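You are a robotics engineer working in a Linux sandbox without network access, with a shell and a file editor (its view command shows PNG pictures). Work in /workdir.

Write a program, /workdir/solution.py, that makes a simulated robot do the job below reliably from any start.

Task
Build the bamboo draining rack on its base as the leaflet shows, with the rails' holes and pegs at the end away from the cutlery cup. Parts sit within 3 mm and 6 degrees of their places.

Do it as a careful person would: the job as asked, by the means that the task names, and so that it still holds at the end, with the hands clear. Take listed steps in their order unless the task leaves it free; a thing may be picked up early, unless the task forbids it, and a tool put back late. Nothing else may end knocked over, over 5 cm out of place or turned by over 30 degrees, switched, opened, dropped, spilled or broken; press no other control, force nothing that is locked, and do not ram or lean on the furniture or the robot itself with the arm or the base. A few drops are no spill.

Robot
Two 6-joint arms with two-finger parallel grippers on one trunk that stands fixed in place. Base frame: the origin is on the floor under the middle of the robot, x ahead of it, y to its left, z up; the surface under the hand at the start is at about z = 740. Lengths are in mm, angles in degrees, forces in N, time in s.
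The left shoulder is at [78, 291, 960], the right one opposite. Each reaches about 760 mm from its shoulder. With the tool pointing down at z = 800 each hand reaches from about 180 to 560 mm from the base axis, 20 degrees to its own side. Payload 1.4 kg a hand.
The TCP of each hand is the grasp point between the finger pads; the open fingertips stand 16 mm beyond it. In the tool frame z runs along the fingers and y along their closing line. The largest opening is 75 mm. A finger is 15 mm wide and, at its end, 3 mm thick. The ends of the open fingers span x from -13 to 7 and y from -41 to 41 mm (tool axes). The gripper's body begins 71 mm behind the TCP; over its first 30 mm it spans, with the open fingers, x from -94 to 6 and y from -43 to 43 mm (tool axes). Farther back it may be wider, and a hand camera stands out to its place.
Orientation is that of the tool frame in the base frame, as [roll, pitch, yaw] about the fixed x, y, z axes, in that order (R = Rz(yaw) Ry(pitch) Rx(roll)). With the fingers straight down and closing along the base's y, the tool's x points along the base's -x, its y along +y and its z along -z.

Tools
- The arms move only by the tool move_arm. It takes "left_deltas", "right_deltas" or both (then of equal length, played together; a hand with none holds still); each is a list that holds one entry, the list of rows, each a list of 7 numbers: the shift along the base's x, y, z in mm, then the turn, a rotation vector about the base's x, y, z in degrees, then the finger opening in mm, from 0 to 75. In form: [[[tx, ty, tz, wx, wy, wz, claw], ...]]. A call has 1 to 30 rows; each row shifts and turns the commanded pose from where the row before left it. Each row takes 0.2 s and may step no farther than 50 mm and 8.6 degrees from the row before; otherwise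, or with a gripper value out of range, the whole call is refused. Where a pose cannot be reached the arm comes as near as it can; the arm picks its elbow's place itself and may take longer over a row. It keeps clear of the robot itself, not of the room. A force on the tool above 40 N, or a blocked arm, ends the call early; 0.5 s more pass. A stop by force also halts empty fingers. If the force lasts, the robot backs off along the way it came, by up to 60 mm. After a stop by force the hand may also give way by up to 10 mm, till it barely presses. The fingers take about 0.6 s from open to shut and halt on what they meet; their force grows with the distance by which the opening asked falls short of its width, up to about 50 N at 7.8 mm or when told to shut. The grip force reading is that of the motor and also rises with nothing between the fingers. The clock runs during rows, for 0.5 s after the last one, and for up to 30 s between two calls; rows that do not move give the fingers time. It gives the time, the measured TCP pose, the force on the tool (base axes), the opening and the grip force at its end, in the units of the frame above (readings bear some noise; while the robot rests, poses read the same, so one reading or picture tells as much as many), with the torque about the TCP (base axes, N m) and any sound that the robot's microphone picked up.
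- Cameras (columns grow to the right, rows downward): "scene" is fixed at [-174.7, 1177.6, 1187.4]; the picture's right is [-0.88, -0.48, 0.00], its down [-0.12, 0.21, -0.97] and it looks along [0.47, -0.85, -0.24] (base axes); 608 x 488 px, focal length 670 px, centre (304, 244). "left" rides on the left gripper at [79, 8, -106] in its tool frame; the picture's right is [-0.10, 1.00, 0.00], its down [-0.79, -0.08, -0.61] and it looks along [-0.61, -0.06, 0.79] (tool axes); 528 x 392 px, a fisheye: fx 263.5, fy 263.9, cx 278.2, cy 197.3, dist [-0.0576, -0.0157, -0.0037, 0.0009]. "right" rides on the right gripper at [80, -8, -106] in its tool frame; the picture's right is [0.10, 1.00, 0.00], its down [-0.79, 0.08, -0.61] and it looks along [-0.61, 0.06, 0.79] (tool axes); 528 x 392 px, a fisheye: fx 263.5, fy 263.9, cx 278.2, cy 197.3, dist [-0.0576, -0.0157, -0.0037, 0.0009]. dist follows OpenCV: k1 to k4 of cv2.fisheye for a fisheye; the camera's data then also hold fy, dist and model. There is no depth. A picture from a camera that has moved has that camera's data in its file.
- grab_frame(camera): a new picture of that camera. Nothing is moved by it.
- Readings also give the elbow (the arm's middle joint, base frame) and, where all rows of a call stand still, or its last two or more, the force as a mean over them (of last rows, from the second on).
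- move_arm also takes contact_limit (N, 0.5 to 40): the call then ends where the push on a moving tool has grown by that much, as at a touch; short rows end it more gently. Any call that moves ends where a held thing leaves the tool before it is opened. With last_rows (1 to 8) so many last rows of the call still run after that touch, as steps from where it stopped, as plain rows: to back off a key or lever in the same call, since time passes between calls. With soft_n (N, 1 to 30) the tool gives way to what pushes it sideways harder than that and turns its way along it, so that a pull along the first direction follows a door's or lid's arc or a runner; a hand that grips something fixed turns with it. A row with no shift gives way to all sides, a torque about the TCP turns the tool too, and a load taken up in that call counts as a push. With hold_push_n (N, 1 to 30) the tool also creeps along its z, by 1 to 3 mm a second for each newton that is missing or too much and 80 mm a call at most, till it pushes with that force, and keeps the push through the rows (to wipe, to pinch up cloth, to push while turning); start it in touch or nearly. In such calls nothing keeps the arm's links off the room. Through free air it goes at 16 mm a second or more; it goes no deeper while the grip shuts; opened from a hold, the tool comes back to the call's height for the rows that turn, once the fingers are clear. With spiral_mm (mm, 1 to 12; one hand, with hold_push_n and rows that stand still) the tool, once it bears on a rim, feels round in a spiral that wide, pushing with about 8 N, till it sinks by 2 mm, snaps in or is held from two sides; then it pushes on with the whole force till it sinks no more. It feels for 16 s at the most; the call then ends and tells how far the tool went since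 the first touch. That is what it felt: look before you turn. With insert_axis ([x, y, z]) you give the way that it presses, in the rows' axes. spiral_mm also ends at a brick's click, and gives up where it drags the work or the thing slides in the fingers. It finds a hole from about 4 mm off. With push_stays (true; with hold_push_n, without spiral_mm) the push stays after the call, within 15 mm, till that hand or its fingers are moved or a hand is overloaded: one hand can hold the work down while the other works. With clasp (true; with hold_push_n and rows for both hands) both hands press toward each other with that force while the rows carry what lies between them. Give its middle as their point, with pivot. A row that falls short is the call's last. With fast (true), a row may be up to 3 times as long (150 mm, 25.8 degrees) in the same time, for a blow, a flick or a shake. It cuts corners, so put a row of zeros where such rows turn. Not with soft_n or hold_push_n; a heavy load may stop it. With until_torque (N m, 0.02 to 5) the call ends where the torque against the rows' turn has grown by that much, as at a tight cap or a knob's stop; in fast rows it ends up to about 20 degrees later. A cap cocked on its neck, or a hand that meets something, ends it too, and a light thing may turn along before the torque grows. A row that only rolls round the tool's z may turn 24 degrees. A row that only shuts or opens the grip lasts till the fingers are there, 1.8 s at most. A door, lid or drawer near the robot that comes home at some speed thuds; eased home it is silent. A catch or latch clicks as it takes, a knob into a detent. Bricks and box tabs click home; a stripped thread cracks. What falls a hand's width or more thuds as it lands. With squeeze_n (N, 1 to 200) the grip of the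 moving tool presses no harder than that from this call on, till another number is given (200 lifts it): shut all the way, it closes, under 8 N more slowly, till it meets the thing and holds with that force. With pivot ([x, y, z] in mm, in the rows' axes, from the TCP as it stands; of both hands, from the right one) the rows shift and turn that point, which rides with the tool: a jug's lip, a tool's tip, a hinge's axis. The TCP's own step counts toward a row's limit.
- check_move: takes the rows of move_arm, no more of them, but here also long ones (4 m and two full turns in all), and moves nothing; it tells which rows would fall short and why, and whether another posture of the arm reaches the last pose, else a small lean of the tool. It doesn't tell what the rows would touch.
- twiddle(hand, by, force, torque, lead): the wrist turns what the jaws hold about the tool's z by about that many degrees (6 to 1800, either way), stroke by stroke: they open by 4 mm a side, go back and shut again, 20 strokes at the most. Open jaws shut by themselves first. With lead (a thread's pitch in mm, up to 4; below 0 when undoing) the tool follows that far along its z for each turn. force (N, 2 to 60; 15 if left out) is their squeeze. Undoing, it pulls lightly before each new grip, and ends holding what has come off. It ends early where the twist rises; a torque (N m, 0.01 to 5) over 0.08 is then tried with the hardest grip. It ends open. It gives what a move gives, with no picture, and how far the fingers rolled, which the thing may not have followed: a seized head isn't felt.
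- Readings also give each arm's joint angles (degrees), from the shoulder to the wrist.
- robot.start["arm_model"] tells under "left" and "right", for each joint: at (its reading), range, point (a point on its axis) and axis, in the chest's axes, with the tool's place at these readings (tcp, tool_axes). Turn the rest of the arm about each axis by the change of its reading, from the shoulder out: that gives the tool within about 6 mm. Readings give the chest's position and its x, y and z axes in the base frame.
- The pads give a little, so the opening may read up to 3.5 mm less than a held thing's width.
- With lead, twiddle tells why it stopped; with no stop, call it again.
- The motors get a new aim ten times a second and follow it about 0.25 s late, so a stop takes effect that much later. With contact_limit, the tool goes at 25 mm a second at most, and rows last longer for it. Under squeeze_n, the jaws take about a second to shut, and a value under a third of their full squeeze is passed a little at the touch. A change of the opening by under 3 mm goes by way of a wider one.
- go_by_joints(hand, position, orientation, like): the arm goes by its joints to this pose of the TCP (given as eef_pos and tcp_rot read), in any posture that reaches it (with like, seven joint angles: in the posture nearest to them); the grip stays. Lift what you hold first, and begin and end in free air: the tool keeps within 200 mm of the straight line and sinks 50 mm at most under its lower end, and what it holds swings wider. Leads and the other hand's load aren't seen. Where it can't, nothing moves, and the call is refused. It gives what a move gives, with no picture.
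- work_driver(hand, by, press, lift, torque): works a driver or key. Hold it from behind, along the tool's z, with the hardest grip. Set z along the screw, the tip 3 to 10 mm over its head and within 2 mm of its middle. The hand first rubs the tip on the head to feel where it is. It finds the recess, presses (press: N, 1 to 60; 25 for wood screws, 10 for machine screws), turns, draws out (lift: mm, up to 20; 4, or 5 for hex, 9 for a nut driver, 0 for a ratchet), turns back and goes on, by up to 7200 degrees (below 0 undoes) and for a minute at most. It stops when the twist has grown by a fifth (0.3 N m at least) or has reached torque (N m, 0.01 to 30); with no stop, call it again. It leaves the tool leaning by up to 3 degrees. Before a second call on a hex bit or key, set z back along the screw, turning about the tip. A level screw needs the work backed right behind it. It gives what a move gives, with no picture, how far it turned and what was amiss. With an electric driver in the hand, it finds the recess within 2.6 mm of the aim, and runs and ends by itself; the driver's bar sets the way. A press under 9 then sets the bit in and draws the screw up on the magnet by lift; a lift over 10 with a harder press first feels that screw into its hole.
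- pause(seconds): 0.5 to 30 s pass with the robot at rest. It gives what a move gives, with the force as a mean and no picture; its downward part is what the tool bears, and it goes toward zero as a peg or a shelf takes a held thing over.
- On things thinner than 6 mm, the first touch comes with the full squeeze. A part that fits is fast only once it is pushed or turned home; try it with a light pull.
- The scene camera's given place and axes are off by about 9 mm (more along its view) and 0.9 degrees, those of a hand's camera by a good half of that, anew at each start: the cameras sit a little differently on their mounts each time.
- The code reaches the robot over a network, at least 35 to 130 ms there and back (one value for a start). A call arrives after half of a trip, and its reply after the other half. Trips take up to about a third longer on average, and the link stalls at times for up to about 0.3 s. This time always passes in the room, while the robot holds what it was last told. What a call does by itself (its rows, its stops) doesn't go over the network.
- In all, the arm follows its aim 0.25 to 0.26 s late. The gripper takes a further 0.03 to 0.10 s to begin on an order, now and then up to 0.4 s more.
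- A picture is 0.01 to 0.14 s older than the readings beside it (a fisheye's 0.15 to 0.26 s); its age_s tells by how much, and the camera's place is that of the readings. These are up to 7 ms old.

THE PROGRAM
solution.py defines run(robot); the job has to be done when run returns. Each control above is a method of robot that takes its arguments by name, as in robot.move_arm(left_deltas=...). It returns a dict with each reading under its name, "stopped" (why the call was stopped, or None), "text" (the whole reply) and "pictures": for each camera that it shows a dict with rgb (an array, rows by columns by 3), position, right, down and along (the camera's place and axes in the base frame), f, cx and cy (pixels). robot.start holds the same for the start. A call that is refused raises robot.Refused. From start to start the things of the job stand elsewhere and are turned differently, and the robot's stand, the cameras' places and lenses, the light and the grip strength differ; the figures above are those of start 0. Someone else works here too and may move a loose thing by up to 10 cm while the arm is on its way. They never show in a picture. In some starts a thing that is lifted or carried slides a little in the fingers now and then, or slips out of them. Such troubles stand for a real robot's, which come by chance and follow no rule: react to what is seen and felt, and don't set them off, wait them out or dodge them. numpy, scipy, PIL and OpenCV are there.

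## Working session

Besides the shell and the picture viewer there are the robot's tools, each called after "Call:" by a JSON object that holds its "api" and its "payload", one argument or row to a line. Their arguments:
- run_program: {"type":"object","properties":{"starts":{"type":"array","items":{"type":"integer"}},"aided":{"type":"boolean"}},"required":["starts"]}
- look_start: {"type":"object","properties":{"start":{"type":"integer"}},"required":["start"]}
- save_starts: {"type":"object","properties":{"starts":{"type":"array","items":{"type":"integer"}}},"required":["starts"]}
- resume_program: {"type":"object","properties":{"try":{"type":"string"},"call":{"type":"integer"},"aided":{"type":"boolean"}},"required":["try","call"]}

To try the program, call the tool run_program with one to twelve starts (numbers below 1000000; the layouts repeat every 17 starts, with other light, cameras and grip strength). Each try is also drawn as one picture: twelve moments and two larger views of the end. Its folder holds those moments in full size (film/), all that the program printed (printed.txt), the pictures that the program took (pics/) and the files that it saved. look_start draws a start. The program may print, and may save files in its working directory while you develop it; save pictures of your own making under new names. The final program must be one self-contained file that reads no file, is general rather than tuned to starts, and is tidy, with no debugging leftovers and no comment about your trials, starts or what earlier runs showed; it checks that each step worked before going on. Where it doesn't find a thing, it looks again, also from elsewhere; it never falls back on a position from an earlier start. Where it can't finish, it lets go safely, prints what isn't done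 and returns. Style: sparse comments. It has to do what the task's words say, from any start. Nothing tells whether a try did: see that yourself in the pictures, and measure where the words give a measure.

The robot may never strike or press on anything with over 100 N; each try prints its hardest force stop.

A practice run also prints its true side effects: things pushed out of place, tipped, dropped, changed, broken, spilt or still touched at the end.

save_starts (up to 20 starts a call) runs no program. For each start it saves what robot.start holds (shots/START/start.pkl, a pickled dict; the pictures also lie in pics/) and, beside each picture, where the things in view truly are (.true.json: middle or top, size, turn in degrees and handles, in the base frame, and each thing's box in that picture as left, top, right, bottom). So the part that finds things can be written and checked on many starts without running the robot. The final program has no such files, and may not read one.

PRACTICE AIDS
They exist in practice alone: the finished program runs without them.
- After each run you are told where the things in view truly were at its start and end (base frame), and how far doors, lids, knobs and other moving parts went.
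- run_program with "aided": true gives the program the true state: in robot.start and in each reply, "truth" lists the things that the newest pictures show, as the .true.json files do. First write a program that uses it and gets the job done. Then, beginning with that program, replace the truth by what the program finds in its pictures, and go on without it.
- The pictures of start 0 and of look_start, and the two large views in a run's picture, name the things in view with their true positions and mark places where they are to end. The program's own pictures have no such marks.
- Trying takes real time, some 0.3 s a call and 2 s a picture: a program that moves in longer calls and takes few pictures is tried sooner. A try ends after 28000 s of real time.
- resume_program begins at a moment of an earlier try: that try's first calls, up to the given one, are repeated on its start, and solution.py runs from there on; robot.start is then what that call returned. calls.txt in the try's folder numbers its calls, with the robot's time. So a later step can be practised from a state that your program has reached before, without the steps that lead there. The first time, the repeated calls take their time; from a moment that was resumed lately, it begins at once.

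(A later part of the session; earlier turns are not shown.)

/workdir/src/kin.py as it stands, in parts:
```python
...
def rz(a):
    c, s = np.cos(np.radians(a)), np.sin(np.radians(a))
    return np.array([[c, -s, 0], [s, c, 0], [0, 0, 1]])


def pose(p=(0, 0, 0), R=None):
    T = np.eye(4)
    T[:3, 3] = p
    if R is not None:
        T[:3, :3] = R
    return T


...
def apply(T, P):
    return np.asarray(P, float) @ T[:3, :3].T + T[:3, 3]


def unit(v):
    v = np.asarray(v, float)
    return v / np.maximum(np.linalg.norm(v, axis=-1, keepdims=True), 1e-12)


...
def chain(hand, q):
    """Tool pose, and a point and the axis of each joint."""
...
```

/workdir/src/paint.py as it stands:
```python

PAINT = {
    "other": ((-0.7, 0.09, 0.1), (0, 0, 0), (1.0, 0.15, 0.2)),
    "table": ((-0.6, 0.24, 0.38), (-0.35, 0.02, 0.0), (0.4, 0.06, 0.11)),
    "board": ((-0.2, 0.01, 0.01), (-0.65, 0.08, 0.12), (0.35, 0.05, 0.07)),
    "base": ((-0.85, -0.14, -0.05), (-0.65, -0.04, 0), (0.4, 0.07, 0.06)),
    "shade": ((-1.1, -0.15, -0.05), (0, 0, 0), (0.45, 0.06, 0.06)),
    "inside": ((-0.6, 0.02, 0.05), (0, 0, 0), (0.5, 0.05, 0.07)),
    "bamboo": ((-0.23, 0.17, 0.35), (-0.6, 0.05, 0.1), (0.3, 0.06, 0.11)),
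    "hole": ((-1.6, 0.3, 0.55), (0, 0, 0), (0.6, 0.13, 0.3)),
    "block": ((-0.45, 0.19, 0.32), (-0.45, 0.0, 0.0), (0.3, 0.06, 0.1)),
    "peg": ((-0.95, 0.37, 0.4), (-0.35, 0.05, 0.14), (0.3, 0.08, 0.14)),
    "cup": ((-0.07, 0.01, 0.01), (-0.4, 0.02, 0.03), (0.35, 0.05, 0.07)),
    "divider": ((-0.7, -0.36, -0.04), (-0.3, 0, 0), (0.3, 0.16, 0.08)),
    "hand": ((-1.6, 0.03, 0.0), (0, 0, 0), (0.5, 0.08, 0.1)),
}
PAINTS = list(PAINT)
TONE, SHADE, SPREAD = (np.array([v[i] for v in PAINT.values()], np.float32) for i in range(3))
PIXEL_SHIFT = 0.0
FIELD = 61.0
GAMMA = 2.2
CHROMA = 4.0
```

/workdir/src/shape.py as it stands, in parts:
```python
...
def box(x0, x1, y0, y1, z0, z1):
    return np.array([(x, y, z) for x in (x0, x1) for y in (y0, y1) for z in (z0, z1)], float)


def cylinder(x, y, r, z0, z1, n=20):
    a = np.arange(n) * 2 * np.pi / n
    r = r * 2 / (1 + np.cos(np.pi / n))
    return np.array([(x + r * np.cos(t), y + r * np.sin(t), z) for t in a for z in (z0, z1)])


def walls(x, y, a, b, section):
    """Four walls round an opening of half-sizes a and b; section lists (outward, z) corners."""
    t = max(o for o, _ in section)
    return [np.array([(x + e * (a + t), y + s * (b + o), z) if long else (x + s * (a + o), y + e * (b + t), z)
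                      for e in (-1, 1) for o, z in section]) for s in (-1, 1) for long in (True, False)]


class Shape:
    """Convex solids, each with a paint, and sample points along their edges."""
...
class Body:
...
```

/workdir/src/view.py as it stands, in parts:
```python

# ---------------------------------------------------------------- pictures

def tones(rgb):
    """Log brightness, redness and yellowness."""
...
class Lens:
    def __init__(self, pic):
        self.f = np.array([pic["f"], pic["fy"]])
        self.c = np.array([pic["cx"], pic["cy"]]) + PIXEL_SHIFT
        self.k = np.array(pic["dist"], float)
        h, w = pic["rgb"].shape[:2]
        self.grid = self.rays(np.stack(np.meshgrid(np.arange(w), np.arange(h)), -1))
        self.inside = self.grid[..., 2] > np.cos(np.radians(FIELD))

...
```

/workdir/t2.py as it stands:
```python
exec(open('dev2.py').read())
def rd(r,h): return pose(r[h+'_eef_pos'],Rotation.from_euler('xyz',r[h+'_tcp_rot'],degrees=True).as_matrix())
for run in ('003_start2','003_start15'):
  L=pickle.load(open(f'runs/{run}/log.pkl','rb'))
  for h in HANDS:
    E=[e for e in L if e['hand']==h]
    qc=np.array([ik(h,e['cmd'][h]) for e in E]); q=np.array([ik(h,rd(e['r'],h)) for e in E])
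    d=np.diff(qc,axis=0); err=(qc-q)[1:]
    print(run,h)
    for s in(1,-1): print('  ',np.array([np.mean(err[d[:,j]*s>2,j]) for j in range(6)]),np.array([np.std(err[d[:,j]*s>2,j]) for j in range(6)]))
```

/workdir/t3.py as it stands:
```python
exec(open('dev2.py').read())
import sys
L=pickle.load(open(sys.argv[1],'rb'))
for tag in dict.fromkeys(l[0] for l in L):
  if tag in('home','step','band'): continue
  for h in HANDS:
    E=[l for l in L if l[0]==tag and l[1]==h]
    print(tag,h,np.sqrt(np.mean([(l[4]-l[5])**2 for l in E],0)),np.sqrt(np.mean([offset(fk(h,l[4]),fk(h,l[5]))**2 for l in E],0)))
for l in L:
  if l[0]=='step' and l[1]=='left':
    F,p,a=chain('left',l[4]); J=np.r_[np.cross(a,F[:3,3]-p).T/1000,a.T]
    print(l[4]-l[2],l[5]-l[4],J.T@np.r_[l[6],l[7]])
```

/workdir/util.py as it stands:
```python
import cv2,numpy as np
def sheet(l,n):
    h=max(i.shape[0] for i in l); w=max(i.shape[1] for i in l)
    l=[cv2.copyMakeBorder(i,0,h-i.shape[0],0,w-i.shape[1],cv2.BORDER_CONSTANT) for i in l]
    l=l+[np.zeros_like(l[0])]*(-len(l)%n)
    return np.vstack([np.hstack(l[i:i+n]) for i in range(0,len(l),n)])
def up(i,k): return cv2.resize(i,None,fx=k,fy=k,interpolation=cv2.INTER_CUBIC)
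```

```bash
cd /workdir && mkdir -p old m dev && cp src/kin.py m/10_kin.py && cp src/shape.py m/20_shape.py && cp src/view.py m/40_view.py && mv t1.py t2.py t3.py dev1.py loc1.pkl fitkin.py tomo.py old/ && python - <<'E'
s=open('m/10_kin.py').read()
i=s.index('\n\n# ------')
open('m/10_kin.py','w').write(s[i:])
E
cat > m/00_head.py <<'E'
"""Builds the bamboo draining rack. Poses are 4 x 4 matrices in mm and degrees, in the rack's frame:
its origin is on the floor under the middle of the base, and the cup's socket lies toward -y."""
import itertools

import cv2
import numpy as np
from scipy import ndimage
from scipy.spatial import ConvexHull
from scipy.spatial.transform import Rotation

HANDS = ("left", "right")
SIDE = {"left": 1.0, "right": -1.0}
Q_MIN = np.array([-148.0, -88.0, 15.0, -88.0, 2.0, -118.0])
Q_MAX = np.array([173.0, 118.0, 175.0, 88.0, 178.0, 118.0])
STICTION = np.array([0.22, 0.92, 0.6, 0.6, 0.55, 0.4])
OPEN = 75.0
TABLE, BOARD, FLOOR = 740.0, 752.0, 756.0

# Tone of a face that looks up, its change on an upright face, and the spread.
E
sed -n '2,$p' src/paint.py | grep -v PIXEL_SHIFT >> m/00_head.py
sed -i 's/ + PIXEL_SHIFT//' m/40_view.py
cat > m/30_kit.py <<'E'


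# ---------------------------------------------------------------- the kit and the hands

def plain(thick, z0, z1):
    return [(0, z0), (thick, z0), (thick, z1), (0, z1)]


def chamfered(z):
    return [(0, FLOOR - 1), (2.8, FLOOR - 1), (2.8, z), (2.2, z), (0, z - 2.8)]


def painted(paint, *solids):
    return [(paint, corners) for corners in solids]


SHAPES = {
    "end piece": Shape(painted("bamboo", box(-70, 70, -6, 6, -22.5, 10.5), *(
        box(a, b, -6, 6, 10.5, 22.5) for a, b in ((-70, -52.8), (-31.2, 31.2), (52.8, 70))))),
    "rail": Shape(painted("bamboo", box(-140, 140, -10, 10, -8, 16), *(
        box(a, b, -10, 10, -16, -8) for a, b in ((-140, -131.8), (-118.2, 118.2), (131.8, 140))))
        + painted("hole", *(cylinder(x, 0, 6.75, 10, 16.02) for x in (0, -45, -90))),
        keep=lambda P: (np.abs(P[:, 1]) > 9) | (P[:, 2] > 15.9) | (np.abs(P[:, 0]) > 110)),
    "peg": Shape(painted("peg", cylinder(0, 0, 6, -42.5, 42.5)), 6),
    "cup": Shape(painted("cup", *walls(0, 0, 32.7, 23.7, plain(2.3, -42.5, 42.5)))
                 + painted("inside", box(-32, 32, -23, 23, -42, -40), *walls(0, 0, 32.6, 23.6, plain(0.05, -42, 42.4))),
                 keep=lambda P: (np.abs(P[:, 0]) < 30) | (np.abs(P[:, 1]) < 21) | (np.abs(P[:, :2]).sum(1) > 60.9)),
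    "divider": Shape(painted("divider", np.array([(s * x, y, z) for s in (-1, 1) for y in (-1.5, 1.5)
                                                  for x, z in ((22.5, -52.5), (22.5, 39.5), (12, 52.5))]))),
}
FIXTURES = {
    "base": Shape(painted("base", box(-77.5, 77.5, -108, 108, BOARD, FLOOR),
                          *walls(0, 0, 84.7, 147.2, plain(2.8, BOARD, FLOOR + 10.2)),
                          *walls(0, 125, 71.1, 7.1, chamfered(FLOOR + 12.2)),
                          *walls(0, -125, 71.1, 7.1, chamfered(FLOOR + 12.2)),
                          *walls(0, -68, 27, 36, chamfered(FLOOR + 10.2)))
                  + painted("shade", box(-84.7, 84.7, -147.2, 147.2, BOARD, FLOOR - 0.1)),
                  6, lambda P: (np.abs(P[:, 0]) < 76) | (np.abs(P[:, 1]) < 138)),
    "board": Shape(painted("board", box(-170, 130, -370, 370, TABLE, BOARD)), 8),
    "block": Shape(painted("block", box(25.5, 120.5, -325.3, -185.3, BOARD, BOARD + 18)), 5),
    "cheeks": Shape(painted("block", *(box(x, x + 5.6, -350, -300, BOARD, BOARD + 18) for x in (-42.8, -32.8))), 5),
    "table": Shape(painted("table", box(-209, 600, -625, 625, TABLE - 30, TABLE)),
                   15, lambda P: (P[:, 2] > TABLE - 1) & (P[:, 0] < 150)),
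}
HOLDERS = {
    "peg": [pose((x, y, BOARD + 42.5)) for x in (45, 100) for y in (-205, -255, -305)],
    "divider": [pose((-35, -325, BOARD + 52.5), rz(90))],
}


def finger(s):
    def section(z, thick):
        a = 16 - z
        return [(x, s * y, z) for x in (6.14 + 0.0126 * a, -6.1 - 0.884 * a) for y in (0.047 * a, thick)]
    knee = section(-11.3, 7.5)
    return Shape(painted("hand", np.array(section(15.5, 3.05) + knee),
                         np.array(knee + section(-50.8, 23.2) + section(-62.1, 23.5))),
                 3, lambda P: (P[:, 2] > -38) | (P[:, 0] > 0) & (np.abs(P[:, 1]) > 20))


FINGERS = {s: finger(s) for s in (-1, 1)}
PALM = Shape(painted("hand", box(-94, 7, -48, 48, -101, -60), cylinder(-44, 0, 33, -200, -101, 8)), 8)
CAMERA = Shape(painted("hand", box(60, 98, -26, 26, -130, -90), box(-14, 60, -20, 20, -140, -105)), 8)


def gripper(T, width):
    return [Body("finger", FINGERS[s], T @ pose((0, s * width / 2, 0))) for s in (-1, 1)] + [
        Body("palm", PALM, T), Body("camera", CAMERA, T)]
E
python - <<'E'
import pickle,cv2,numpy as np
from util import *
ims=[]
for s in range(17):
    d=pickle.load(open(f'shots/{s}/start.pkl','rb')); ims.append(d['pictures']['scene']['rgb'][...,::-1])
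cv2.imwrite('v/a.png',sheet(ims[1:10],3))
E
```

```text
(no output)
```

View /workdir/v/a.png

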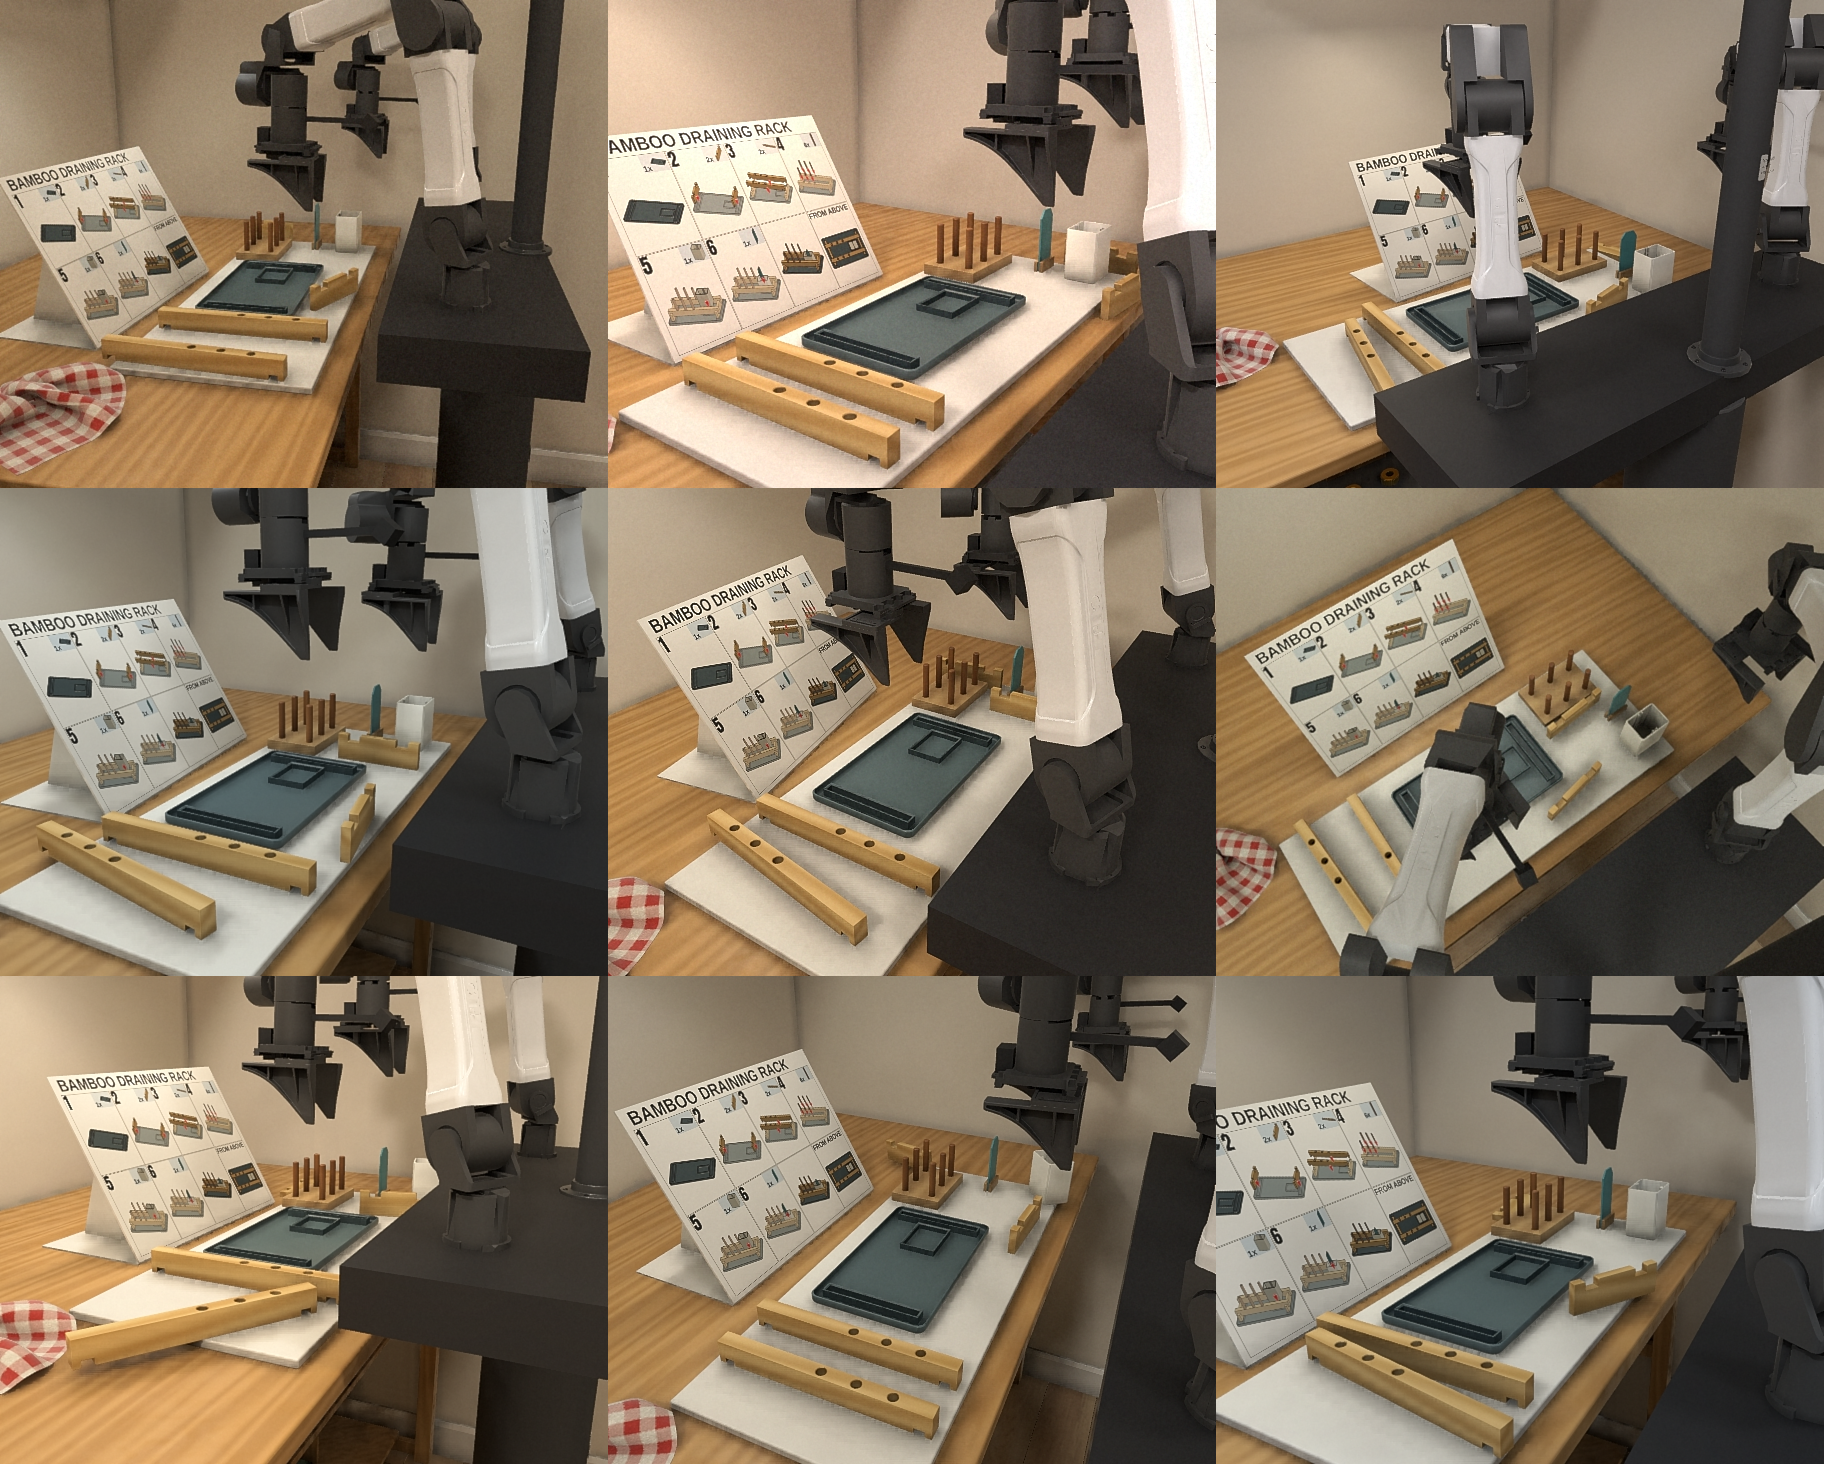

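```bash
cd /workdir && cat > dev/lib.py <<'E'
import os,glob,sys,pickle,time,json
os.environ['OPENBLAS_NUM_THREADS']='1'
sys.path.insert(0,'/workdir')
for f in sorted(glob.glob('/workdir/m/*.py')): exec(compile(open(f).read(),f,'exec'))
from util import *
cv2.setNumThreads(1)
np.set_printoptions(precision=2,suppress=True,linewidth=190)
def campose(p):
    R=np.c_[p['right'],p['down'],p['along']]; u,_,v=np.linalg.svd(R); return pose(p['position'],u@v)
def rd(r,h): return pose(r[h+'_eef_pos'],Rotation.from_euler('xyz',r[h+'_tcp_rot'],degrees=True).as_matrix())
E
cat > t5.py <<'E'
exec(open('dev/lib.py').read())
S={s:pickle.load(open(f'shots/{s}/start.pkl','rb')) for s in range(17)}
def ray(s,u,v):
    p=S[s]['pictures']['scene']; C=campose(p); return C[:3,3],unit(C[:3,:3]@[(u-p['cx'])/p['f'],(v-p['cy'])/p['f'],1])
def tri(*a):
    A=0;b=0
    for x in a:
        o,d=ray(*x); M=np.eye(3)-np.outer(d,d); A=A+M; b=b+M@o
    return np.linalg.solve(A,b)
print(tri((1,378,337),(3,160,395),(4,391,359),(5,319,413),(7,339,292)))
print(tri((1,378,384),(4,391,421),(5,319,463),(7,339,349)))
for x in((1,590,350),(1,525,247),(3,505,362)):
    o,d=ray(*x); print(o+d*(893-o[2])/d[2])
ims=[]
for s in (8,9,5,1):
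    p=S[s]['pictures']['scene']; C=campose(p); im=up(p['rgb'][...,::-1],2).copy()
    for h in HANDS[:1]:
        T=rd(S[s],h); P=np.vstack([apply(b.T,b.shape.points) for b in gripper(T,75)]+[chain(h,ik(h,T))[1]])
        X=apply(inv(C),P)
        for u in (X[:,:2]/X[:,2:]*p['f']+(p['cx'],p['cy']))*2: cv2.circle(im,(int(u[0]),int(u[1])),1,(0,255,0),-1)
    ims.append(im[:480,350:1150])
cv2.imwrite('v/a.png',sheet(ims,2))
E
python t5.py
```

```text
[164.34 432.84 859.62]
[161.43 437.2  802.43]
[-55.68 488.21 893.  ]
[-23.2   86.35 893.  ]
[-90.63  58.18 893.  ]
```

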